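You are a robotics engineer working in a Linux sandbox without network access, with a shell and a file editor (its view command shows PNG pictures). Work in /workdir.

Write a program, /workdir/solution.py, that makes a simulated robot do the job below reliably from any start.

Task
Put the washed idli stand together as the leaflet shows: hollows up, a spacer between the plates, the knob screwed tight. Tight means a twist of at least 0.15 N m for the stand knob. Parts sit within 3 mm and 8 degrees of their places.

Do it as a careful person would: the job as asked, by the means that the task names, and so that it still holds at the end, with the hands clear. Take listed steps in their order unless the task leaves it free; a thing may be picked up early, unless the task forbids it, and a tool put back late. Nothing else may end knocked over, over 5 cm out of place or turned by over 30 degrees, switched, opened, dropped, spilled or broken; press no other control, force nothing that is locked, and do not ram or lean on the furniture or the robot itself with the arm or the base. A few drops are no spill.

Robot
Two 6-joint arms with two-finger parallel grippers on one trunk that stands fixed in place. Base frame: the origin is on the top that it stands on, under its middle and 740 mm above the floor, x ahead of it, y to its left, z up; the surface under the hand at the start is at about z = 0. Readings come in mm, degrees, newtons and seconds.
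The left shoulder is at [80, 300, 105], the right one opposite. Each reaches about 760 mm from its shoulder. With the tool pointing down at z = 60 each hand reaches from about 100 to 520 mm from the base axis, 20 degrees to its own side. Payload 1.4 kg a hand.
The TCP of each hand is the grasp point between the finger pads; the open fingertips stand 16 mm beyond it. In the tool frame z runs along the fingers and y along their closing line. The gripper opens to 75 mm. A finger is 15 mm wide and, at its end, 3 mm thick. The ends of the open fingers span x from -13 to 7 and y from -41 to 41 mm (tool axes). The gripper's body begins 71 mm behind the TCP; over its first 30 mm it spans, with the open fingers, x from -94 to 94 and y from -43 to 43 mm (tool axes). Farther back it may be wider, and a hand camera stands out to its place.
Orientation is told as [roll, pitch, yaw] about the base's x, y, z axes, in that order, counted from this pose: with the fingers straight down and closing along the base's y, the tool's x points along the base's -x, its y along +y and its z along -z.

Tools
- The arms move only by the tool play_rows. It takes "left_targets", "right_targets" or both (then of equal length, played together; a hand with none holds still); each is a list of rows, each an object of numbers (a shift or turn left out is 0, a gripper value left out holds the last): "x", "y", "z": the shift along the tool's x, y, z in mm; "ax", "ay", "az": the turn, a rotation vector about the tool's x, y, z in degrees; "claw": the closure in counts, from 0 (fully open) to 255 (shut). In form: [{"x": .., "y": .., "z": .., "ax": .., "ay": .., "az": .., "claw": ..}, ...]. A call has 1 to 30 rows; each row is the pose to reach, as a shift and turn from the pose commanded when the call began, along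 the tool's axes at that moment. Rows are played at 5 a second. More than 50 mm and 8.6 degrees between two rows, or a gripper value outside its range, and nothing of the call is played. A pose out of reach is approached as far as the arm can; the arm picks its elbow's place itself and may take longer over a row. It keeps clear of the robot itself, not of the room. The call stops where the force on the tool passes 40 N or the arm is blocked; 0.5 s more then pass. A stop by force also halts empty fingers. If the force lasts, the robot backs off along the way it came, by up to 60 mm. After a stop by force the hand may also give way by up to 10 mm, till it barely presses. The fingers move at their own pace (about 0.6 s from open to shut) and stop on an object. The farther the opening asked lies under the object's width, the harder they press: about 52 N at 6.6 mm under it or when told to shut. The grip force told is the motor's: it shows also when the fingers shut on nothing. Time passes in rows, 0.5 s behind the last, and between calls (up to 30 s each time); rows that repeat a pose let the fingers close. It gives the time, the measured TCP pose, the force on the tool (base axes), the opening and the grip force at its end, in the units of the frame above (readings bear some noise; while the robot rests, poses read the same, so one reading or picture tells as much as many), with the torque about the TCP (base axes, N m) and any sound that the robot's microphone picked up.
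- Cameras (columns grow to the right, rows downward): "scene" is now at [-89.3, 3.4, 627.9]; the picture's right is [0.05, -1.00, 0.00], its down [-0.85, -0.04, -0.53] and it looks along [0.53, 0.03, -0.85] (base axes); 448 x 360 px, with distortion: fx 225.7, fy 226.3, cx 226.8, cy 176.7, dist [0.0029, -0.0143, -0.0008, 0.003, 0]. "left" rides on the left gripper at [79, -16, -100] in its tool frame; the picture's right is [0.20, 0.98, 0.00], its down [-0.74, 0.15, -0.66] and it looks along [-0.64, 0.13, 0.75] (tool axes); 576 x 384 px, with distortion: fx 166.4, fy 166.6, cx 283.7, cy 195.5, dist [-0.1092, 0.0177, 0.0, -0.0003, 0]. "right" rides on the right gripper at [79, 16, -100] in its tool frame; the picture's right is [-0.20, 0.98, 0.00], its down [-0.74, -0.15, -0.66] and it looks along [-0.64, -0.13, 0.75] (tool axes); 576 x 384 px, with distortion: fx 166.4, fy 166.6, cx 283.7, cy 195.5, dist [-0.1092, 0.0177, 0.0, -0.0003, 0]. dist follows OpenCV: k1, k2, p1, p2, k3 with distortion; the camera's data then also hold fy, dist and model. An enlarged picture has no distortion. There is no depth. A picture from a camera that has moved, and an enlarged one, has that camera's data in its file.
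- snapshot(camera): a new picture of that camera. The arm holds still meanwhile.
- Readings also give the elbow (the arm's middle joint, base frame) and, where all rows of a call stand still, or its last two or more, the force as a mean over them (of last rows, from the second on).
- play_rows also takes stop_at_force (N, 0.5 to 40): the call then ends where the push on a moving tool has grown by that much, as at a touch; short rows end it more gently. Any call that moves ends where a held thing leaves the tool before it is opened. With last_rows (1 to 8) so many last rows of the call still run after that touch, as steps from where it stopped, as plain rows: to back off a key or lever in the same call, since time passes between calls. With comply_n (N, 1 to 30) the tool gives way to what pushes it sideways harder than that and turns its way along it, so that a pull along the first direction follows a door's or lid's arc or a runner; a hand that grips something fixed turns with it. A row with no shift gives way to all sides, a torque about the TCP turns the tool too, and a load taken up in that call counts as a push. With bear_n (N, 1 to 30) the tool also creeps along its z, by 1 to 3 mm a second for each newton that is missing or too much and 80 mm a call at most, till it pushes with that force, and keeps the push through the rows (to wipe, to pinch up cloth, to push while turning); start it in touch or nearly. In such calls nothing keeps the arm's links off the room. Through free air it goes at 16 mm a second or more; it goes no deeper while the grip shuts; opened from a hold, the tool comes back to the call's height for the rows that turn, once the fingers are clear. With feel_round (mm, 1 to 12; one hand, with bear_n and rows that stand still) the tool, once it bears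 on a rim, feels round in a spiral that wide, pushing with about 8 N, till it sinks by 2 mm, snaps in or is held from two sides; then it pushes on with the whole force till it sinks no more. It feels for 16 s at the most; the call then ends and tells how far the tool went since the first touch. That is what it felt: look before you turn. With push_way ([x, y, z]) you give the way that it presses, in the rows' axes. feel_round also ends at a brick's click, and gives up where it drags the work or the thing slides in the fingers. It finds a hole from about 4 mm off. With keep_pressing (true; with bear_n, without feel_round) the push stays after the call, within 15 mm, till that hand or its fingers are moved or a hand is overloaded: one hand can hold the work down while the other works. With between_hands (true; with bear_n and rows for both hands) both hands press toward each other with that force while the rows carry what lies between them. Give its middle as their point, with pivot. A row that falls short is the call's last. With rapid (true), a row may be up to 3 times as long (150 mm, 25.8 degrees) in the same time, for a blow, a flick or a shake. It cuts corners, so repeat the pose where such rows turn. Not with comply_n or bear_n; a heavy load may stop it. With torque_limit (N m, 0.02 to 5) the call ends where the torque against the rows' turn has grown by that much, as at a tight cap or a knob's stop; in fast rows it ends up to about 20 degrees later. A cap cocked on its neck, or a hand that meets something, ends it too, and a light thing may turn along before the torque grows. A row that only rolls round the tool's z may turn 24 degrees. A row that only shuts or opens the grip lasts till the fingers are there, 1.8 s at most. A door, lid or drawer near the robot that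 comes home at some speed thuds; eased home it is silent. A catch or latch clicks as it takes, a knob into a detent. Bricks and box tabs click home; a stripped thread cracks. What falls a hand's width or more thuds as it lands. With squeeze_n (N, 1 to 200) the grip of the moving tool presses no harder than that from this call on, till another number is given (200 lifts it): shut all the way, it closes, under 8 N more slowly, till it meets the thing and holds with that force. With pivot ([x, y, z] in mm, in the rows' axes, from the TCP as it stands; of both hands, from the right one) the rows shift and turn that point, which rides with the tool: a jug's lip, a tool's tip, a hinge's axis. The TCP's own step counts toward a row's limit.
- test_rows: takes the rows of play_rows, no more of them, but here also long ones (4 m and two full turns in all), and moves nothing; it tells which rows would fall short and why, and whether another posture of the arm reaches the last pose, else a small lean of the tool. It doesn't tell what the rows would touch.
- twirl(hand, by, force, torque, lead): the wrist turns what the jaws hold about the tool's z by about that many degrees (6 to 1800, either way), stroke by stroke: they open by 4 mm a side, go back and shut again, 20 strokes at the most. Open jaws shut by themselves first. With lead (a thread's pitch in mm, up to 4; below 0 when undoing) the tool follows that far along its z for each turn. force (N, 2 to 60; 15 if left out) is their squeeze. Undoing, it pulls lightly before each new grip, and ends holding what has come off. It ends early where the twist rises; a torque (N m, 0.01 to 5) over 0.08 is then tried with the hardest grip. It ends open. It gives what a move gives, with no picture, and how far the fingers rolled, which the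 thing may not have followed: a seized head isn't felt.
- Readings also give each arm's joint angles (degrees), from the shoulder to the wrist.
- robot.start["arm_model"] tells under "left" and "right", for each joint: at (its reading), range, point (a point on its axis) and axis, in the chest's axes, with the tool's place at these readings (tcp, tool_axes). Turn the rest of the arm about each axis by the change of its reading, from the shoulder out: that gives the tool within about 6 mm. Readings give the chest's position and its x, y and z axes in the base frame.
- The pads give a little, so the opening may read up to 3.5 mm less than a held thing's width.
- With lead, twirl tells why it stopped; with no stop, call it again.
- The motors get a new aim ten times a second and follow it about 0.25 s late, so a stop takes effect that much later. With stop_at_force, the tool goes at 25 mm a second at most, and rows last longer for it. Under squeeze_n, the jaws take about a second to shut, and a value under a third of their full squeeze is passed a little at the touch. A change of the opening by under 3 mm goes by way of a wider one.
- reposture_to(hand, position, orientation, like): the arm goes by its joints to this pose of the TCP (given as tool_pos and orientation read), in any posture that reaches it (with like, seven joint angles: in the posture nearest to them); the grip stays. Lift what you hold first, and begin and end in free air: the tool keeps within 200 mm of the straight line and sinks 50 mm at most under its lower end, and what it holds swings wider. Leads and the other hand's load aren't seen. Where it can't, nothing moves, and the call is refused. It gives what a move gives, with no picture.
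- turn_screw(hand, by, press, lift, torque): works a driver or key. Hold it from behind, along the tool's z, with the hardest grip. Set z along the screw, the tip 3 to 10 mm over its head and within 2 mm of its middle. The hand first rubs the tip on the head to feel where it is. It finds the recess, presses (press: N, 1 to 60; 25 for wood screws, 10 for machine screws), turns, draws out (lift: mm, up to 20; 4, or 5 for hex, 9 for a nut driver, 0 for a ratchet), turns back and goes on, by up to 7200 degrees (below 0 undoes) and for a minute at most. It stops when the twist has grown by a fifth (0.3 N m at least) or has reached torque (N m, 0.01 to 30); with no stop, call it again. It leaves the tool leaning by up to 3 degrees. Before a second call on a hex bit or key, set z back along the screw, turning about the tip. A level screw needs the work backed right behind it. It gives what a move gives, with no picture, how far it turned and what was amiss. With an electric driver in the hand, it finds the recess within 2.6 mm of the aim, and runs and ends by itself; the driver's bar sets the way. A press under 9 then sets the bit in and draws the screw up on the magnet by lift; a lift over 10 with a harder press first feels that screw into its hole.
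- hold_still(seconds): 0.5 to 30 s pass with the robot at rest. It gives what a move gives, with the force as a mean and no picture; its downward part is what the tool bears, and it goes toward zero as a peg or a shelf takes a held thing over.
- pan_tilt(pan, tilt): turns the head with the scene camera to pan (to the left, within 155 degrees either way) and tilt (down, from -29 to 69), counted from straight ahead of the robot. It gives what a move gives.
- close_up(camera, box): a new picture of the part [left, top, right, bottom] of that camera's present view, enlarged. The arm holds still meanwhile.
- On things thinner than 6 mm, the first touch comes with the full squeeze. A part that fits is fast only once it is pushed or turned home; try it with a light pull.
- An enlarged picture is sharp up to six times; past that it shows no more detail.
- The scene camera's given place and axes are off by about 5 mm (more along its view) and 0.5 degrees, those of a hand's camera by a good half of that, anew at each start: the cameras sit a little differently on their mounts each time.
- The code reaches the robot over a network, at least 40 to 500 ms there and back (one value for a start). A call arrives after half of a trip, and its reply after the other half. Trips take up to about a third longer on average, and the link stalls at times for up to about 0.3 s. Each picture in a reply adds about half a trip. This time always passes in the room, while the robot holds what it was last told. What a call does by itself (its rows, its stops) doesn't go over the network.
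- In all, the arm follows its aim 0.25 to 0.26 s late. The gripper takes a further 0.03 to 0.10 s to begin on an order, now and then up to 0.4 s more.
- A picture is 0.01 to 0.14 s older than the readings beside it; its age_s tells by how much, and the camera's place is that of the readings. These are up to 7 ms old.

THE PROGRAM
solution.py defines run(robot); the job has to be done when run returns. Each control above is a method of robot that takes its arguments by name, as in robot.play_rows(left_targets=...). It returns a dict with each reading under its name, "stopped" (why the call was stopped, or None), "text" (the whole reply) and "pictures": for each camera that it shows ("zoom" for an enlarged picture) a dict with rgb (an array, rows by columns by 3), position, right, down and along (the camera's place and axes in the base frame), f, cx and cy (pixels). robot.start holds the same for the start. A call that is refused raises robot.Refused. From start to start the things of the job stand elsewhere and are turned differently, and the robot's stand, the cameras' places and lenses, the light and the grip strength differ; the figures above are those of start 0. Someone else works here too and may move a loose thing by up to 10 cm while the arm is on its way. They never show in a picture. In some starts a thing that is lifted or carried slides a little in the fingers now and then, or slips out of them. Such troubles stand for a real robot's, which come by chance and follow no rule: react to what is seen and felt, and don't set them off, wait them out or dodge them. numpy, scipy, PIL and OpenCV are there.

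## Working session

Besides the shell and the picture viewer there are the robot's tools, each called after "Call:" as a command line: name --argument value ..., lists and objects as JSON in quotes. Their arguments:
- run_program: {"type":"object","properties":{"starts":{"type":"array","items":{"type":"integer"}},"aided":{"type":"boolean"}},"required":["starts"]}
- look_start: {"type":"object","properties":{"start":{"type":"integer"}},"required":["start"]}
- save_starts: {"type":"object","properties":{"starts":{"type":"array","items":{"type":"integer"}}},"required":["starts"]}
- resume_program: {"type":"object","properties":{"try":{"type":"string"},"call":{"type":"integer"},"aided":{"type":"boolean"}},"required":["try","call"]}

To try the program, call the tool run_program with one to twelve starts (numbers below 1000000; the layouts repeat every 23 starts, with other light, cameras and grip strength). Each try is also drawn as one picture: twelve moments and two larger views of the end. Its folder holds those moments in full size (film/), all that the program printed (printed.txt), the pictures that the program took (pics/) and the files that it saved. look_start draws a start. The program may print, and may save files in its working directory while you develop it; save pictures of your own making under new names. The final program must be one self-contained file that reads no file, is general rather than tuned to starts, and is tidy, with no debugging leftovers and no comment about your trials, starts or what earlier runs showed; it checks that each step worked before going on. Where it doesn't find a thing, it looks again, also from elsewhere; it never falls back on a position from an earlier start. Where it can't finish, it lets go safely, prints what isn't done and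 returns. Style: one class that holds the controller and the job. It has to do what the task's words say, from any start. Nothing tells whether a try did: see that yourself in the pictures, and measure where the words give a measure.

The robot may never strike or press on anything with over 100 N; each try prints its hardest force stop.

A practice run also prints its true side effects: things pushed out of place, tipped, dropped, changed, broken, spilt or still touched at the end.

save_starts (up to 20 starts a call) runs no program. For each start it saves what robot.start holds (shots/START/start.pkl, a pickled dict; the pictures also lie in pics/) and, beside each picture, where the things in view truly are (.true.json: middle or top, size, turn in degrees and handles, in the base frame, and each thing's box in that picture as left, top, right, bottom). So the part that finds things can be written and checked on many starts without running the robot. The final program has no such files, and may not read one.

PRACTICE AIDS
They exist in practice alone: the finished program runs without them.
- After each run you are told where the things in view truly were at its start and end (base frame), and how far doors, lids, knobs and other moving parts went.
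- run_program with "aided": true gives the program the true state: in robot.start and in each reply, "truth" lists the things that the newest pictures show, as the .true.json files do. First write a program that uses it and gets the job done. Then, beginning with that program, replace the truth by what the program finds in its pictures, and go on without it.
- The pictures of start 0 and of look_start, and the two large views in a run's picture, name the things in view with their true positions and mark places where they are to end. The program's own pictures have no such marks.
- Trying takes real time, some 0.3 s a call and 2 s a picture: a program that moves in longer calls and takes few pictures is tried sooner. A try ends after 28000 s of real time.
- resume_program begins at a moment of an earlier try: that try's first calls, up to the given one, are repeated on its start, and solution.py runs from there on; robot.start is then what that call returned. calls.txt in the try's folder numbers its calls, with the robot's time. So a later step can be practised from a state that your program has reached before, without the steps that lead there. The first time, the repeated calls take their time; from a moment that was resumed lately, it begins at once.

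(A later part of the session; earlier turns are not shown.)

```bash
cd /workdir && cat src/c_plan.py src/d_plate.py src/e_shape.py
```

```text
    # ---- keeping clear ----

    def obstacles(self, ignore=()):
        """Everything that stands on the counter, as upright cylinders: x, y, radius, top."""
        def counts(thing):
            return not any(thing is other for other in ignore)

        rows = [[0, 0, 40, 600], [0, 0, 55, 25]]
        for hand in HANDS:
            x, y = self.links[hand]['point'][0][:2]
            rows += [[x, y, 60, 140], [x, y - 65, 40, 12], [x, y + 65, 40, 12]]
        for kind, radius, top in (('plate', PLATE_R, RIM), ('spacer', 10, 12), ('knob', 18, 20)):
            for frame in filter(counts, self.loose[kind]):
                lean = np.hypot(*frame[:2, 2])
                rows.append([*frame[:2, 3], radius + 5 * lean, frame[2, 3] + top + radius * lean * (kind == 'plate')])
        if self.foot is not None and counts(self.foot):
            rows += [[*self.foot[:2], 60, 12], [*self.foot[:2], 30, 22], [*self.foot[:2], 10, ROD_TOP]]
            if self.stack and counts(self.top_plate()):
                rows.append([*self.foot[:2], PLATE_R, self.top_plate()[2, 3] + RIM])
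            if len(self.stack) == len(ORDER):
                rows.append([*self.foot[:2], 18, self.stack[-1][2, 3] + 20])
        return np.array(rows, float)

    def hull(self, hand, opening, loaded=True):
        """Balls (x, y, z, radius) in the tool's frame that outline the gripper and what it holds."""
        balls = [[x, side * (opening / 2 + y), 16 - back, 0]
                 for back, thick in ((0, 3), (6, 5), (12, 6.5), (20, 9), (30, 13), (45, 20), (60, 28), (75, 30))
                 for x in np.linspace(max(-4 - 1.15 * back, -94), 7, 2 + back // 9)
                 for y in (0, thick) for side in (-1, 1)]
        balls += [[x, y, -86, 15] for x in (-80, -56, -32, -8) for y in (-30, 0, 30)]
        balls += [[-44, 0, z, 35] for z in (-120, -160)] + [[*self.mount[hand][:3, 3], 24], [30, 0, -120, 12]]
        if loaded and self.held[hand] is not None:
            kind, grip = self.held[hand]
            if kind == 'plate':
                points = np.vstack([ring(PLATE_R, count=32)] + [ring(r, -DECK, 20) for r in (0, 15, 30, 45, 60)])
                balls += list(np.c_[apply(grip, points), np.full(len(points), 2.0)])
            else:
                balls.append([*grip[:3, 3], 15 if kind == 'spacer' else 24])
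        return np.array(balls, float)

    def clearance(self, hand, joints, hull, obstacles, floor=11.0):
        """The least distance of the hand and wrist from the things, the floor given, the walls and the leaflet."""
        balls = np.vstack([np.c_[apply(self.true_tool(hand, joints), hull[:, :3]), hull[:, 3]],
                           np.c_[self.chain(hand, joints)[2][3:5], [50, 50]]])
        out = np.linalg.norm(balls[:, None, :2] - obstacles[:, :2], axis=2) - obstacles[:, 2]
        over = balls[:, None, 2] - obstacles[:, 3]
        things = np.hypot(np.maximum(out, 0), np.maximum(over, 0)) + np.minimum(np.maximum(out, over), 0)
        room = np.minimum(things.min(axis=1), balls[:, 2] - floor)
        for board, width in self.bounds:
            local = apply(inv(board), balls[:, :3])
            room = np.minimum(room, np.maximum(-local[:, 0], np.abs(local[:, 1]) - width / 2))
        return (room - balls[:, 3]).min()

    def raised(self, hand, joints, height):
        """A posture with the tool lifted to this height, drawn in toward the arm as far as that needs."""
        tool = self.true_tool(hand, joints)
        inward = -rot([0, 0, self.bearing(hand, tool[:3, 3])])[:, 0]
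        for draw, tilt in ((0, 0), (0, 8), (30, 8), (60, 14), (100, 20), (150, 25)):
            shift = draw * inward + max(0.0, height - tool[2, 3]) * UP
            found = self.solve(hand, nudge(tool, np.r_[shift, tilt * np.cross(UP, inward)]), joints)
            if found is not None:
                return found
        return joints

    def travel(self, hand, goal, margin=22.0):
        """Takes the arm to the posture goal on a way that keeps clear of things."""
        start = self.joints(hand)
        hull, obstacles = self.hull(hand, self.reading[hand + '_opening']), self.obstacles()
        ends = [self.clearance(hand, joints, hull, obstacles) for joints in (start, goal)]
        home = np.array([0.0, -5, 95, 65, 90, 0])

        def ways():
            yield []
            for height in (110, 200, 230):
                up, over = self.raised(hand, start, height), self.raised(hand, goal, height)
                yield from ([up], [over], [up, over])
            yield from ([home], [up, home, over])

        def lack(way):
            stops = [start, *way, goal]
            fine = np.vstack([np.linspace(a, b, int(np.abs(b - a).max() / 2.5) + 2) for a, b in zip(stops, stops[1:])])
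            near = np.array([np.abs(fine - joints).max(axis=1) for joints in (start, goal)])
            need = np.minimum(margin, (np.array(ends)[:, None] - 2 + 0.3 * near).min(axis=0))
            return max(n - self.clearance(hand, joints, hull, obstacles) for n, joints in zip(need, fine))

        tried = []
        for way in ways():
            tried.append((lack(way), way))
            if tried[-1][0] <= 0:
                break
        short, way = min(tried, key=lambda entry: entry[0])
        if short > 12:
            raise Mishap(f'the {hand} arm finds no clear way')
        stopped = self.play(hand, self.sweep(hand, [start, *way, goal]))
        if stopped:
            raise Mishap(f'the {hand} arm was stopped on its way: {stopped}')

    def park(self, hand):
        if np.abs(self.joints(hand) - PARK).max() > 5:
            self.travel(hand, PARK)

    # ---- finding plates ----

    @staticmethod
    def dark_spots(picture, size):
        """The middles of small dark ellipses of up to about size pixels across."""
        grey = cv2.GaussianBlur(picture['grey'], (0, 0), 0.7)
        width = 2 * int(np.clip(size, 4, 25)) + 1
        around = cv2.morphologyEx(grey, cv2.MORPH_CLOSE, cv2.getStructuringElement(cv2.MORPH_ELLIPSE, (width, width)))
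        count, labels, boxes, middles = cv2.connectedComponentsWithStats((grey < 0.6 * around).astype(np.uint8))
        spots = []
        for index in range(1, count):
            x, y, w, h, area = boxes[index]
            if 4 <= area <= width ** 2 and min(x, y) > 0 and x + w < grey.shape[1] and y + h < grey.shape[0]:
                spread = np.linalg.eigvalsh(np.cov(np.nonzero(labels[y:y + h, x:x + w] == index)) + np.eye(2) / 12)
                if area > 0.88 * 4 * np.pi * np.sqrt(spread.prod()) and spread[1] < 30 * spread[0]:
                    spots.append(middles[index])
        return np.array(spots).reshape(-1, 2)

    @staticmethod
    def centre_spots(picture, plate, holes, spots):
        """Moves each spot to the weighted middle of its steam hole."""
        grid = np.stack(np.meshgrid(*[np.linspace(-4.5, 4.5, 31)] * 2), -1)
        radius = np.linalg.norm(grid, axis=2)
        border = (radius > 3.7) & (radius < 4.6)
        terms = np.dstack([grid, np.ones_like(radius)])
        centred = []
        for hole, spot in zip(holes, spots):
            scale = project(picture, apply(plate, hole + np.eye(3)[:2])) - project(picture, apply(plate, hole))
            for _ in range(3):
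                patch = sample(picture['grey'], spot + grid @ scale)
                deck = terms @ np.linalg.lstsq(terms[border], patch[border], rcond=None)[0]
                weight = np.clip(0.85 - patch / np.maximum(deck, 1), 1e-9, 0.4) * (radius < 4)
                spot = spot + (grid * weight[..., None]).sum(axis=(0, 1)) / weight.sum() @ scale
            centred.append(spot)
        return np.array(centred)

    def fit_plate(self, picture, spots, guess):
        """The pose of a plate from its steam holes, beginning at guess, and the number of holes; or None."""
        plate = guess
        for reach in (7, 6, 4, 2, 1.2):
            flat = on_plane(picture, inv(plate) @ picture['frame'], spots, 0)
            distance = np.linalg.norm(STEAM_HOLES[:, None] - flat, axis=2)
            nearest = distance.argmin(axis=1)
            seen = (distance.min(axis=1) < reach) & (distance.argmin(axis=0)[nearest] == np.arange(12))
            if seen.sum() < 5:
                return None
            holes, places = STEAM_HOLES[seen], spots[nearest[seen]]
            plate = nudge(guess, least_squares(
                lambda step: np.r_[(project(picture, apply(nudge(guess, step), holes)) - places).ravel(), step[3:] / 8],
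                np.zeros(6), loss='soft_l1').x)
        places = self.centre_spots(picture, plate, holes, places)
        fit = least_squares(lambda step: (project(picture, apply(nudge(plate, step), holes)) - places).ravel(),
                            np.zeros(6), loss='cauchy', f_scale=0.2)
        good = np.linalg.norm(fit.fun.reshape(-1, 2), axis=1) < 0.6
        groups = len(set(np.flatnonzero(seen)[good] // 3))
        return (nudge(plate, fit.x), int(good.sum())) if good.sum() >= 6 and groups >= 3 else None

    def find_plates(self, picture, near, reach):
        """All plates whose middles lie within reach of the frame near and about parallel to it."""
        camera = inv(near) @ picture['frame']
        spots = self.dark_spots(picture, 7 * picture['f'] / max(np.linalg.norm(camera[:3, 3]) - 70, 60))
        model = STEAM_HOLES[:, 0] + 1j * STEAM_HOLES[:, 1]
        plates = []
        while len(spots) >= 6:
            flat = on_plane(picture, camera, spots, 0) @ [1, 1j, 0]
            spots, flat = spots[abs(flat) < reach + 90], flat[abs(flat) < reach + 90]
            span = model[3:] - model[:3, None]
            turn = (flat - flat[:, None]) / span[..., None, None]
            middle = flat[:, None] - turn * model[:3, None, None, None]
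            likely = (abs(abs(turn) - 1) < 0.22) & (abs(middle) < reach)
            turn, middle = turn[likely], middle[likely]
            if not len(turn):
                break
            miss = np.array([abs((turn * hole + middle)[:, None] - flat).min(axis=1) for hole in model])
            fits = []
            for index in np.argsort(-np.exp(-(miss / 4) ** 2).sum(axis=0))[:6]:
                place = camera[:3, 3] + ([middle[index].real, middle[index].imag, 0] - camera[:3, 3]) / abs(turn[index])
                fit = self.fit_plate(picture, spots, near @ pose(place, rot([0, 0, np.angle(turn[index], True)])))
                fits += [fit] if fit else []
                if fit and fit[1] >= 9:
                    break
            if not fits:
                break
            plate = max(fits, key=lambda fit: fit[1])[0]
            plates.append(turned(plate, -90 * round(yaw_of(inv(near) @ plate) / 90)))
            spots = spots[np.linalg.norm(on_plane(picture, inv(plates[-1]) @ picture['frame'], spots, 0), axis=1) > 75]
        return plates

    def see_plate(self, camera, near, reach=30.0):
        """Looks at the plate that should be about at the frame near. Returns its pose, or None."""
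        picture = self.look(camera, apply(near, ring(72 + reach / 3)))
        plates = self.find_plates(picture, near, reach)
        return min(plates, key=lambda plate: np.linalg.norm(gap(plate, near)[:3]), default=None)

    # ---- calibration ----

    def level_head(self):
        """Corrects the scene camera's height and lean, so that the plates on the trays lie level."""
        seen = [inv(self.camera('scene')) @ plate for plate in self.loose['plate']]

        def corrected(step):
            return nudge(self.head, np.array([0, 0, step[0], step[1], step[2], 0]))

        def misses(step):
            plates = np.array([corrected(step) @ plate for plate in seen])
            return np.r_[(plates[:, 2, 3] - TRAY_FLOOR - DECK) / 0.3, np.degrees(plates[:, :2, 2]).ravel() / 0.1]

        step = least_squares(misses, np.zeros(3), loss='soft_l1').x
        step = least_squares(misses, step, loss='cauchy').x
        self.head_error = inv(self.head) @ corrected(step)
        self.loose['plate'] = [self.camera('scene') @ plate for plate in seen]

    def view_posture(self, hand, point, turn, tilt, lean, distance):
        """A posture from which the hand's camera sees the point beside the fingers, or None."""
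        axes = attitude(self.bearing(hand, point) + turn, tilt, lean)
        place = point - axes @ (distance * np.array([-0.25, 0, 0.97]) + self.mount[hand][:3, 3])
        joints = self.solve(hand, pose(place, axes), spare=4)
        if joints is None or self.clearance(hand, joints, self.hull(hand, 20), self.obstacles()) < 35:
            return None
        return joints

    def calibrate(self, hand):
        """Finds the errors of an arm and its camera from views of plates that the scene camera has placed."""
        views = []
        seat = self.links[hand]['point'][0]
        plates = sorted(self.loose['plate'], key=lambda plate: apart(plate[:3, 3], seat))[:3]
        self.claw(hand, 16)
        for index, turn, tilt, lean in ((0, -75, 12, 0), (0, -30, 35, 0), (0, 0, 3, 0), (0, 75, 12, 0), (1, 60, 20, -15),
                                        (1, 0, 35, 0), (1, -10, 5, 12), (1, -70, 20, 10), (2, 0, 35, 0), (0, 35, 25, 15)):
            plate = plates[index % len(plates)]
            joints = next(filter(lambda found: found is not None, (
                self.view_posture(hand, plate[:3, 3], turn * part, tilt + more, lean, distance)
                for part, more, distance in ((1, 0, 200), (1, 8, 200), (0.6, 8, 220), (0.6, 12, 260)))), None)
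            if joints is None:
                continue
            self.travel(hand, joints, margin=35)
            picture = self.look(hand, apply(plate, ring(92)))
            for seen in self.find_plates(picture, plate, 35)[:1]:
                views.append((picture['joints'], plate @ inv(seen) @ picture['frame']))
        spread = np.array([10, 10, 5, 0.4, 0.8, 0.5, 0.4, 0.6, 0.6, 3, 3, 4,
                           0.01, 0.15, 0.15, 0.4, 0.4, 0.01, 3, 3, 5, 0.3, 0.3, 0.3])
        usual = np.zeros(24)
        usual[15:17] = 0.4
        noise = np.array([0.3, 0.3, 0.3, 0.08, 0.08, 0.08])

        def misses(error):
            return np.r_[np.ravel([gap(camera, self.true_camera(hand, joints, error)) / noise
                                   for joints, camera in views]), (error - usual) / spread]

        fit = least_squares(misses, usual, loss='soft_l1', f_scale=2.0, x_scale=spread)
        self.error[hand] = fit.x
        worst = np.abs(fit.fun[:-24]).reshape(-1, 6).max(axis=1, initial=0)
        return len(views) >= 5 and np.sum(worst > 5) <= 1

    # ---- finding the foot, the spacers and the knob ----

    @staticmethod
    def gradients(picture, blur):
        """The steps in brightness and in two hues along x and y, as logarithms of their ratios."""
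        known = picture.setdefault('gradients', {})
        if blur not in known:
            mix = np.float32([[1 / 3, 1 / 3, 1 / 3], [1, -1, 0], [0, -1, 1]]) * 2.5 * blur
            logs = cv2.GaussianBlur(np.log(picture['colour'] + 12) @ mix.T, (0, 0), blur)
            known[blur] = np.gradient(logs, axis=1), np.gradient(logs, axis=0)
        return known[blur]

    @staticmethod
    def outline(picture, kind, frame):
        """Points on a part's visible edges, in its frame, with their outward normals in the picture and their shades."""
        if kind == 'spacer' and apply(inv(frame), picture['frame'][:3, 3])[2] < 0:
            flip = np.array([1, -1, -1])
        else:
            flip = np.ones(3)
        pieces = []
        for rings, count, shade in SHAPES[kind]:
            points = np.vstack([ring(*sizes, 40) for sizes in rings]) * flip
            places = project(picture, apply(frame, points)).astype(np.float32)
            loop = cv2.convexHull(places, returnPoints=False).ravel()
            loop = np.r_[loop, loop[0]]
            way = np.r_[0, np.cumsum(np.linalg.norm(np.diff(places[loop], axis=0), axis=1))]
            marks = np.linspace(0, way[-1], count, endpoint=False)
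            edge, ahead, behind = (np.column_stack([np.interp((marks + more) % way[-1], way, values) for values in source.T])
                                   for source, more in ((points[loop], 0), (places[loop], 1), (places[loop], -1)))
            normals = (ahead - behind) @ [[0, -1], [1, 0]]
            normals /= np.linalg.norm(normals, axis=1)[:, None] + 1e-9
            pieces.append((np.c_[edge, normals, np.full(len(edge), shade)], (ahead + behind) / 2 + normals,
                           places[loop] if len(rings) > 1 else None))
        rows = np.array([row for piece, outside, own in pieces for row, place in zip(piece, outside) if own is None or all(
            body is None or body is own or cv2.pointPolygonTest(body, tuple(place), False) < 0 for _, _, body in pieces)])
        return rows[:, :3], rows[:, 3:5], rows[:, 5]

    def contrast(self, picture, blur, places, normals, shades):
        """How strong an edge of the expected way runs through each place, less the edges across it."""
        dx, dy = (sample(image, places) for image in self.gradients(picture, blur))
        nx, ny = normals[:, :1], normals[:, 1:]
        along, across = dx * nx + dy * ny, dy * nx - dx * ny
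        return np.where(shades, along[..., 0], np.linalg.norm(along, axis=-1)) - 0.7 * np.linalg.norm(across, axis=-1)

    @staticmethod
    def scale(picture, frame):
        """Pixels to the mm at a frame."""
        return picture['f'] / max(apply(inv(picture['frame']), frame[:3, 3])[2], 30.0)

    def match(self, picture, kind, near, reach, step=1.5):
        """The level shift of the frame near, within reach, at which the part's outline fits best, and its score."""
        points, normals, shades = self.outline(picture, kind, near)
        span = np.arange(-reach, reach + 0.1, step)
        shifts = np.stack(np.meshgrid(span, span, 0), -1).reshape(-1, 3)
        places = project(picture, apply(near, points))
        moves = project(picture, near[:3, 3] + shifts) - project(picture, near[:3, 3])
        blur = max(1.0, round(0.6 * step * self.scale(picture, near)))
        scores = np.tanh(self.contrast(picture, blur, places + moves[:, None], normals, shades) / SHARP[kind]).mean(axis=1)
        return shifted(near, shifts[scores.argmax()]), float(scores.max())

    def fit_shape(self, picture, kind, guess, spread):
        """Draws a part's outline onto the edges nearby. Returns its pose and the share of the outline that is seen.

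        spread tells how far the pose may stray from the guess: its shifts in mm and its turns in degrees."""
        scale, step = self.scale(picture, guess), np.zeros(6)
        blur = max(1.0, round(0.25 * scale))
        for reach in (2.5, 1.5, 1.0, 0.8):
            frame = nudge(guess, step)
            points, normals, shades = self.outline(picture, kind, frame)
            offsets = np.linspace(-1, 1, 31)[:, None] * max(reach * scale, 2.0)
            places = project(picture, apply(frame, points))
            strength = np.maximum(self.contrast(picture, blur, places + offsets[..., None] * normals, normals, shades), 0)
            peak = (strength * np.exp(-(offsets / offsets.max()) ** 2)).argmax(axis=0)
            weight = strength ** 4 * (np.abs(offsets - offsets[peak, 0]) < 1.5 * blur) + 1e-12
            found = places + normals * ((weight * offsets).sum(axis=0) / weight.sum(axis=0))[:, None]
            trust = np.tanh(strength[peak, np.arange(len(peak))] / SHARP[kind])

            def misses(step):
                miss = np.sum((project(picture, apply(nudge(guess, step), points)) - found) * normals, axis=1)
                miss = miss / (0.4 + 0.12 * scale)
                return np.r_[0.2 * trust * np.sign(miss) * np.sqrt(np.log1p(miss ** 2)), step / spread]

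            step = least_squares(misses, step, method='lm').x
        frame = nudge(guess, step)
        points, normals, shades = self.outline(picture, kind, frame)
        places = project(picture, apply(frame, points))[None]
        return frame, float(np.tanh(self.contrast(picture, blur, places, normals, shades) / SHARP[kind]).mean())

    def find_shape(self, picture, kind, near, reach, held=False):
        """The pose of a part that should be within reach of the frame near, and how well its outline fits there."""
        ray = near[:3, 3] - picture['frame'][:3, 3]
        ray /= np.linalg.norm(ray)
        level = self.match(picture, kind, near, reach, step=1.0)[0]
        if held:
            level = shifted(level, ray * (ray @ (near - level)[:3, 3]))
            starts = [near] + [shifted(level, depth * ray) for depth in (-4, 0, 4)]
            spread = [2, 2, 2, 4, 4, 4]
        else:
            starts = [level]
            spread = [5, 5, 1] + [0.2 if slope(near) < 10 else 8] * 3
        return max((self.fit_shape(picture, kind, start, np.array(spread)) for start in starts),
                   key=lambda fit: fit[1] - 0.01 * np.linalg.norm(gap(fit[0], near)[:3]))
```

```bash
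cd /workdir && cat src/f_survey.py src/g_plan.py
```

```text
    # ---- taking stock ----

    def see(self, kind, camera, near, held=False, least=None):
        """Looks at a part that should be about at the frame near. Returns its pose, or None."""
        if kind == 'plate':
            return self.see_plate(camera, near)
        around = np.vstack([ring(radius + 12, height * 1.3) for rings, _, _ in SHAPES[kind] for radius, height in rings])
        frame, quality = self.find_shape(self.look(camera, apply(near, around)), kind, near, 10, held)
        return frame if quality > (least or SURE[kind]) else None

    def find_edge(self, heading, nearest, sign):
        """The best straight edge beyond nearest at which the brightness steps up (1) or down (-1) along the heading.

        Returns a frame in its middle whose x points across it, and the share of it that is clear."""
        grid = np.stack(np.meshgrid(np.arange(nearest, nearest + 330, 1.5), np.arange(-640, 640, 4.0), 0), -1)[:, :, 0]
        best = None, 0.0
        for turn in np.arange(heading - 5, heading + 5.1, 0.5):
            axes = rot([0, 0, turn])
            normal = sign * (self.view['frame'][:3, :3].T @ axes[:, 0])[None, :2]
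            steps = self.contrast(self.view, 3.0, project(self.view, grid @ axes.T), normal, True)
            scores = cv2.blur(np.tanh(steps / 0.12), (1, int(LEAFLET / 4)))
            if scores.max() > best[1]:
                best = pose(axes @ grid[np.unravel_index(scores.argmax(), scores.shape)], axes), scores.max()
        return best

    def find_bounds(self):
        """Finds the side walls and the leaflet, which leans back from its lower edge."""
        self.bounds = []
        for side in (-1, 1):
            outermost = max([280.0] + [side * plate[1, 3] for plate in self.loose['plate']])
            wall, share = self.find_edge(90 * side, outermost + 120, -1)
            if share > 0.7:
                self.bounds.append((wall, np.inf))
        edge, share = self.find_edge(0, 350, 1)
        if share > 0.7:
            self.bounds.append((edge @ pose([-8, 0, 0], rot([0, LEAFLET_LEAN, 0])), LEAFLET + 20))

    def patch(self, point, radius):
        """The colours of the last panorama on rings round a point of the counter."""
        points = np.array([ring(r) for r in np.linspace(radius / 2, radius, 8)]) + point * [1, 1, 0]
        return sample(self.view['colour'], project(self.view, points)).reshape(-1, 3)

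    def floor(self, point):
        """The height of what things stand on at this point: a green tray or the counter."""
        def green(colours):
            return np.log((2 * colours[:, 1] + 1) / (colours[:, 0] + colours[:, 2] + 1))

        counter = np.median(green(self.patch(np.array([150.0, 0, 0]), 140)))
        return TRAY_FLOOR if np.mean(green(self.patch(point, 20)) > counter + 0.1) > 0.35 else 0.0

    @staticmethod
    def attitudes(kind, fallen):
        """The ways in which a part can be turned when at rest."""
        if not fallen or kind == 'foot':
            return [np.eye(3)]
        lying = [rot([0, 0, heading]) @ rot([0, 90, 0]) for heading in range(0, 180 if kind == 'spacer' else 360, 15)]
        return [np.eye(3)] + lying + ([rot([180, 0, 0])] if kind == 'knob' else [])

    def taken(self, view, kind, frame):
        """Whether the frame shows, in a panorama, at the same place as something else that is known."""
        places = [(part[:3, 3], 30 if other == 'knob' else 22) for other in ('spacer', 'knob') for part in self.loose[other]]
        places += [(plate[:3, 3], 100 if kind == 'foot' else 10) for plate in self.loose['plate']]
        places += [(self.links[hand]['point'][0] * [1, 1, 0] + height * UP, 45) for hand in HANDS for height in (0, 60, 120)]
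        if self.foot is not None:
            places += [(self.foot + height * UP, 10) for height in range(20, 140, 10)]
        here = project(view, frame[:3, 3])
        beyond = any(apply(inv(board), frame[:3, 3])[0] > 0 and abs(apply(inv(board), frame[:3, 3])[1]) < width / 2
                     for board, width in self.bounds)
        return beyond or any(np.linalg.norm(project(view, point) - here) < radius * self.scale(view, pose(point))
                             for point, radius in places)

    def scan(self, view, kind, fallen):
        """Yields the poses at which a part seems to rest in a panorama, the likeliest first."""
        rows, columns = np.mgrid[30:view['grey'].shape[0]:60, 30:view['grey'].shape[1]:60].reshape(2, -1)
        middles = np.c_[columns, rows][view['grey'][rows, columns] > 0]
        floors = list(on_plane(view, view['frame'], middles, TRAY_FLOOR / 2))
        if fallen and self.stack:
            floors += [self.top_plate()[:3, 3] + point for point in ring(42, -8, 8)]
        found = [self.match(view, kind, pose(point + footing(kind, axes) * UP, axes), 25, 2.0 if fallen else 1.5)
                 for point in floors for axes in self.attitudes(kind, fallen)]
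        offered = []
        for frame, score in sorted(found, key=lambda entry: -entry[1]):
            if score < SURE[kind] + 0.1:
                return
            if not self.taken(view, kind, frame) and all(apart(frame[:3, 3], other) > 15 for other in offered):
                offered.append(frame[:3, 3])
                yield frame

    def grounded(self, kind, frame, eye):
        """The frame moved along the line of sight to the height at which the part rests there."""
        height = footing(kind, frame[:3, :3])
        if frame[2, 3] - height > TRAY_FLOOR + 5:
            return frame
        height += 0.0 if kind == 'foot' else self.floor(frame[:3, 3])
        return shifted(frame, (frame[:3, 3] - eye) * (height - frame[2, 3]) / (frame[2, 3] - eye[2]))

    def missing(self, kind):
        if kind == 'foot':
            return int(self.foot is None)
        return ORDER[len(self.stack):].count(kind) - len(self.loose[kind]) - sum(
            held is not None and held[0] == kind for held in self.held.values())

    def sort_plates(self, plates):
        """Tells the stand's top plate from the loose ones, among plates that are seen."""
        for plate in plates:
            if self.stack and abs(plate[2, 3] - self.top_deck()) < 5 and slope(plate) < 5 and self.foot is None:
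                self.place_stand(plate)
            elif all(np.linalg.norm(gap(plate, other)[:3]) > 10 for other in self.loose['plate'] + self.stack[::2]):
                self.loose['plate'].append(plate)

    def survey(self):
        """Finds the stand and the parts that stand upright in view of the head."""
        for hand in HANDS:
            self.park(hand)
        first = self.view is None
        self.view = self.panorama('scene', *COUNTER, zoom=4.4)
        self.foot, self.loose = None, {kind: [] for kind in self.loose}
        plates = self.find_plates(self.view, pose([300, 0, TRAY_FLOOR + DECK]), 900)
        self.sort_plates(filter(is_found, [self.see_plate('scene', plate) for plate in plates]))
        if first and self.loose['plate']:
            before = self.camera('scene')
            self.level_head()
            self.view['frame'] = self.camera('scene') @ inv(before) @ self.view['frame']
        self.find_bounds()
        for kind in ('knob', 'spacer') if self.stack else ('foot', 'knob', 'spacer'):
            for frame in self.scan(self.view, kind, fallen=False) if self.missing(kind) > 0 else ():
                self.note(kind, self.see(kind, 'scene', self.grounded(kind, frame, self.view['frame'][:3, 3])))
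                if self.missing(kind) <= 0:
                    break

    def note(self, kind, frame):
        if frame is not None and kind == 'foot':
            self.place_stand(frame)
        elif frame is not None:
            self.loose[kind].append(frame)

    def peer(self, point, distance):
        """Takes a free hand's camera over a point. Returns the hand, or None."""
        for hand in sorted(HANDS, key=lambda hand: apart(point, self.links[hand]['point'][0])):
            for turn, tilt in ((0, -15), (0, 5), (50, 0), (-50, 0), (0, 25), (80, 10), (-80, 10), (0, 40)):
                joints = None if self.held[hand] else self.view_posture(hand, point, turn, tilt, 0, distance)
                if joints is not None:
                    self.park(other_hand(hand))
                    self.travel(hand, joints)
                    return hand
        return None

    def inspect(self, kind, frame):
        """Looks closely at what seems to be a part. Returns the pose that fits best if it is one, else None."""
        hand = self.peer(frame[:3, 3], 200)
        if hand is None:
            return None
        picture = self.look(hand, apply(pose(frame[:3, 3]), ring(90 if kind == 'foot' else 45)))
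        floor = frame[:3, 3] - footing(kind, frame[:3, :3]) * UP
        fits = [self.find_shape(picture, kind, pose(floor + footing(kind, axes) * UP, axes), 14)
                for axes in self.attitudes(kind, fallen=True)]
        frame, quality = max(fits, key=lambda fit: fit[1])
        return frame if quality > SURE[kind] + 0.1 else None

    def search(self):
        """Looks for whatever is missing, fallen or not: in the head's view, then from the hands."""
        def views():
            yield self.view
            for point in self.hidden_places():
                hand = self.peer(point, 260)
                if hand is not None:
                    yield self.panorama(hand, point[:2] - 170, point[:2] + 170, zoom=2.5)

        def wanted():
            return [kind for kind in ('plate', 'foot', 'knob', 'spacer') if self.missing(kind) > 0]

        for view in views() if wanted() else ():
            for kind in wanted():
                if kind == 'plate' or kind == 'foot' and self.stack:
                    self.sort_plates(self.find_plates(view, pose([300, 0, TRAY_FLOOR + DECK]), 900))
                    continue
                for frame in islice(self.scan(view, kind, fallen=True), 3):
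                    self.note(kind, self.inspect(kind, self.grounded(kind, frame, view['frame'][:3, 3])))
                    if self.missing(kind) <= 0:
                        break
            if not wanted():
                return

    def hidden_places(self):
        """Points in the head's blind areas: behind the shoulders and the stand, then all over the counter."""
        eye = self.camera('scene')[:3, 3]
        screens = [self.links[hand]['point'][0][:2] for hand in HANDS[::-1]] + ([] if self.foot is None else [self.foot[:2]])
        places = [screen + 130 * (screen - eye[:2]) / apart(screen, eye) for screen in screens]
        places += [(x, side * y) for side in (-1, 1) for x, y in ((60, 480), (260, 560), (460, 420), (320, 200), (100, 110))]
        return [np.array([*place, 0.0]) for place in places]

    # ---- the stand ----

    def top_plate(self):
        return self.stack[(len(self.stack) - 1) // 2 * 2]

    def top_deck(self):
        """The height that the deck of the stand's top plate should have."""
        return FIRST_DECK + (len(self.stack) - 1) // 2 * STOREY

    def place_stand(self, seen):
        """Notes where the foot or the top plate is seen. The foot's z keeps that camera's error in height."""
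        if self.stack:
            self.stack[(len(self.stack) - 1) // 2 * 2] = seen
        self.foot = seen[:3, 3] - (self.top_deck() * UP if self.stack else 0)

    def see_stand(self, camera):
        return self.see('plate', camera, self.top_plate()) if self.stack else self.see('foot', camera, pose(self.foot))

    def locate_stand(self, camera):
        """Measures the stand's place anew. Returns whether it is still about where it was."""
        seen = self.see_stand(camera)
        if seen is None or slope(seen) > 4 or abs(seen[2, 3] - (self.top_deck() if self.stack else 0)) > 7:
            return False
        self.place_stand(seen)
        return True

    def seat(self, kind):
        """Where the next part belongs; the knob, where it meets the thread."""
        height = self.top_deck() + (STOREY if kind == 'plate' else BELOW[kind]) + KNOB_PLAY * (kind == 'knob')
        return pose(self.foot + height * UP, rot([0, 0, yaw_of(self.top_plate()) + 45 if self.stack else 0]))

    # ---- choosing grips ----

    @staticmethod
    def grips(kind):
        """The ways to hold an upright part, as poses of the tool in its frame, each with its tilt."""
        for tilt in (14, 22, 30, 38) if kind == 'plate' else (22, 30, 38):
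            axes = attitude(0, tilt)
            if kind == 'plate':
                yield from ((tilt, pose([0, side * 78, 7.5] - axes @ [2.5, 0, 11], axes)) for side in (-1, 1))
            else:
                yield tilt, pose(HOLD[kind] * UP - axes @ PAD, axes)

    def ease(self, hand, tool, rise, hull, obstacles, floor=3.0):
        """A score for how well the arm works between this pose and one higher by rise; -inf if it cannot."""
        heading = np.degrees(np.arctan2(-tool[0, 1], tool[1, 1]))
        if abs(wrap(heading - self.bearing(hand, tool[:3, 3]), 360)) > 115:
            return -np.inf
        high = self.solve(hand, shifted(tool, rise * UP), spare=3)
        low = None if high is None else self.solve(hand, tool, high, spare=3)
        if low is None:
            return -np.inf
        room = min(self.clearance(hand, joints, hull, obstacles, floor) for joints in (low, high))
        if room < 2.5:
            return -np.inf
        spare = min(self.spare(hand, joints) for joints in (low, high))
        return min(spare, 12) / 8 + min(room, 20) / 10 - (low[5] / 90) ** 2 - ((low[4] - 90) / 50) ** 2

    def put_scores(self, hand, kind, grip, target, part=None):
        """How well a part in this grip can be put at target, for each turn of the target by ten degrees more."""
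        on_stand = apart(target[:3, 3], self.foot) < 10
        rise = self.foot[2] + ROD_TOP + HOVER + BELOW[kind] - target[2, 3] if on_stand else 40
        hull = self.hull(hand, WIDTH[kind] + 16, loaded=False)
        obstacles = self.obstacles([part, self.foot] if on_stand else [part])
        tools = [spun(target, 10 * step) @ grip for step in range(36)]
        scores = np.array([self.ease(hand, tool, rise, hull, obstacles) for tool in tools])
        if kind == 'plate':  # The hand should not hide the plate from the head.
            away = (target - self.head)[:2, 3] / apart(target[:3, 3], self.head[:3, 3])
            scores += [np.clip((tool - target)[:2, 3] @ away / 40, -2, 0.5) for tool in tools]
        return scores

    def around(self, part):
        """The obstacles to a hand that takes this part, which may lie in a plate or hang on the rod."""
        plates = self.loose['plate'] + self.stack[::2]
        under = [plate for plate in plates if apart(plate[:3, 3], part[:3, 3]) < 70 and plate[2, 3] < part[2, 3] + 12]
        return self.obstacles([part, *under] + [self.foot] * self.on_rod(part))

    def on_rod(self, part):
        return self.foot is not None and apart(part[:3, 3], self.foot) < 6

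    def lift_for(self, kind, part):
        return ROD_TOP + HOVER + BELOW[kind] - part[2, 3] if self.on_rod(part) else 40.0

    def plan(self, hand, kind, part, target, staggered=False):
        """The best grip for taking an upright part to target, and its score."""
        hull, obstacles, steps = self.hull(hand, WIDTH[kind] + 16), self.around(part), np.arange(36)
        best = -np.inf, None
        if max(apart(frame[:3, 3], self.links[hand]['point'][0]) for frame in (part, target)) > 640:
            return best
        for tilt, grip in self.grips(kind):
            puts = self.put_scores(hand, kind, grip, target, part)
            if puts.max() == -np.inf:
                continue
            picks = np.array([self.ease(hand, turned(part, 10 * step) @ grip, self.lift_for(kind, part), hull, obstacles)
                              for step in steps])
            scores = np.where(staggered * (steps[:, None] - steps) % 9, -np.inf, picks[:, None] + puts - tilt / 25)
            if scores.max() > best[0]:
                best = scores.max(), turned(np.eye(4), 10 * scores.max(axis=1).argmax()) @ grip
        return best

    def aim(self, hand, target, staggered=False):
        """The target, turned about the vertical as best suits the hand with the part that it holds."""
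        kind, grip = self.held[hand]
        scores = self.put_scores(hand, kind, inv(grip), target)
        scores[staggered * np.arange(36) % 9 > 0] = -np.inf
        if scores.max() == -np.inf:
            raise Mishap(f'the {hand} arm cannot bring the {kind} to its place')
        return spun(target, 10 * scores.argmax())

    def free_spots(self, kind, part):
        """Level, empty places between the arms where a part can be set down, the handiest first."""
        radius = PLATE_R if kind == 'plate' else 22
        obstacles, spots = self.obstacles([part]), []
        for x, y in np.mgrid[90:460:20, -260:261:20].reshape(2, -1).T:
            point = np.array([x, y, 0.0])
            room = (np.linalg.norm(obstacles[:, :2] - point[:2], axis=1) - obstacles[:, 2]).min() - radius
            floors = {self.floor(point + more) for more in ring(radius / 2 + 5, count=8)} if room > 12 else ()
            if len(floors) == 1 and (kind == 'plate' or np.log(self.patch(point, radius) + 12).std(axis=0).max() < 0.08):
                stretch = max(apart(point, self.links[hand]['point'][0]) for hand in HANDS)
                spots.append((stretch - 2 * min(room, 70), point + floors.pop() * UP))
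        chosen = []
        for _, point in sorted(spots, key=lambda spot: spot[0]):
            if all(apart(point, other) > 55 for other in chosen):
                chosen.append(point)
        return chosen[:8]

    def plan_relay(self, kind, part):
        """A hand, its grip and a place from which a hand can take the part on to the stand; or None."""
        for spot in self.free_spots(kind, part):
            target = pose(spot + BELOW[kind] * UP)
            if any(self.plan(hand, kind, target, self.seat(kind))[1] is not None for hand in HANDS):
                for hand in HANDS:
                    grip = self.plan(hand, kind, part, target)[1]
                    if grip is not None:
                        return hand, grip, target
        return None

    def plan_righting(self, kind, part):
        """A hand, its grip and a place for setting a fallen part down as nearly upright as can be; or None."""
        along = np.degrees(np.arctan2(part[1, 2], part[0, 2]))
        options = []
        for heading, tilt, end_tilt in product((along, along + 180), (-20, -10, 0, 25, 35, 42), (-32, -26, 38, 44)):
            for flip in (np.eye(4), pose([0, 0, 0], rot([180, 0, 0]))) if kind == 'spacer' else (np.eye(4),):
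                axes = attitude(heading, tilt)
                grip = inv(part) @ pose(apply(part, (HOLD[kind] if kind == 'knob' else 0) * UP) + 2 * UP - axes @ PAD, axes)
                end = pose([0, 0, 0], attitude(0, end_tilt)) @ inv(grip)
                if slope(end @ flip) < slope(part @ flip) - 45:
                    options.append((slope(end @ flip), grip, end[:3, :3]))
        spots, obstacles = self.free_spots(kind, part), self.around(part)
        for _, grip, axes in sorted(options, key=lambda option: option[0]):
            for hand in HANDS:
                if self.ease(hand, part @ grip, 40, self.hull(hand, WIDTH[kind] + 16), obstacles, floor=-3) > -np.inf:
                    for spot in spots:
                        target = pose(spot + footing(kind, axes) * UP, axes)
                        if self.put_scores(hand, kind, grip, target, part).max() > -np.inf:
                            return hand, grip, target
        return None
```

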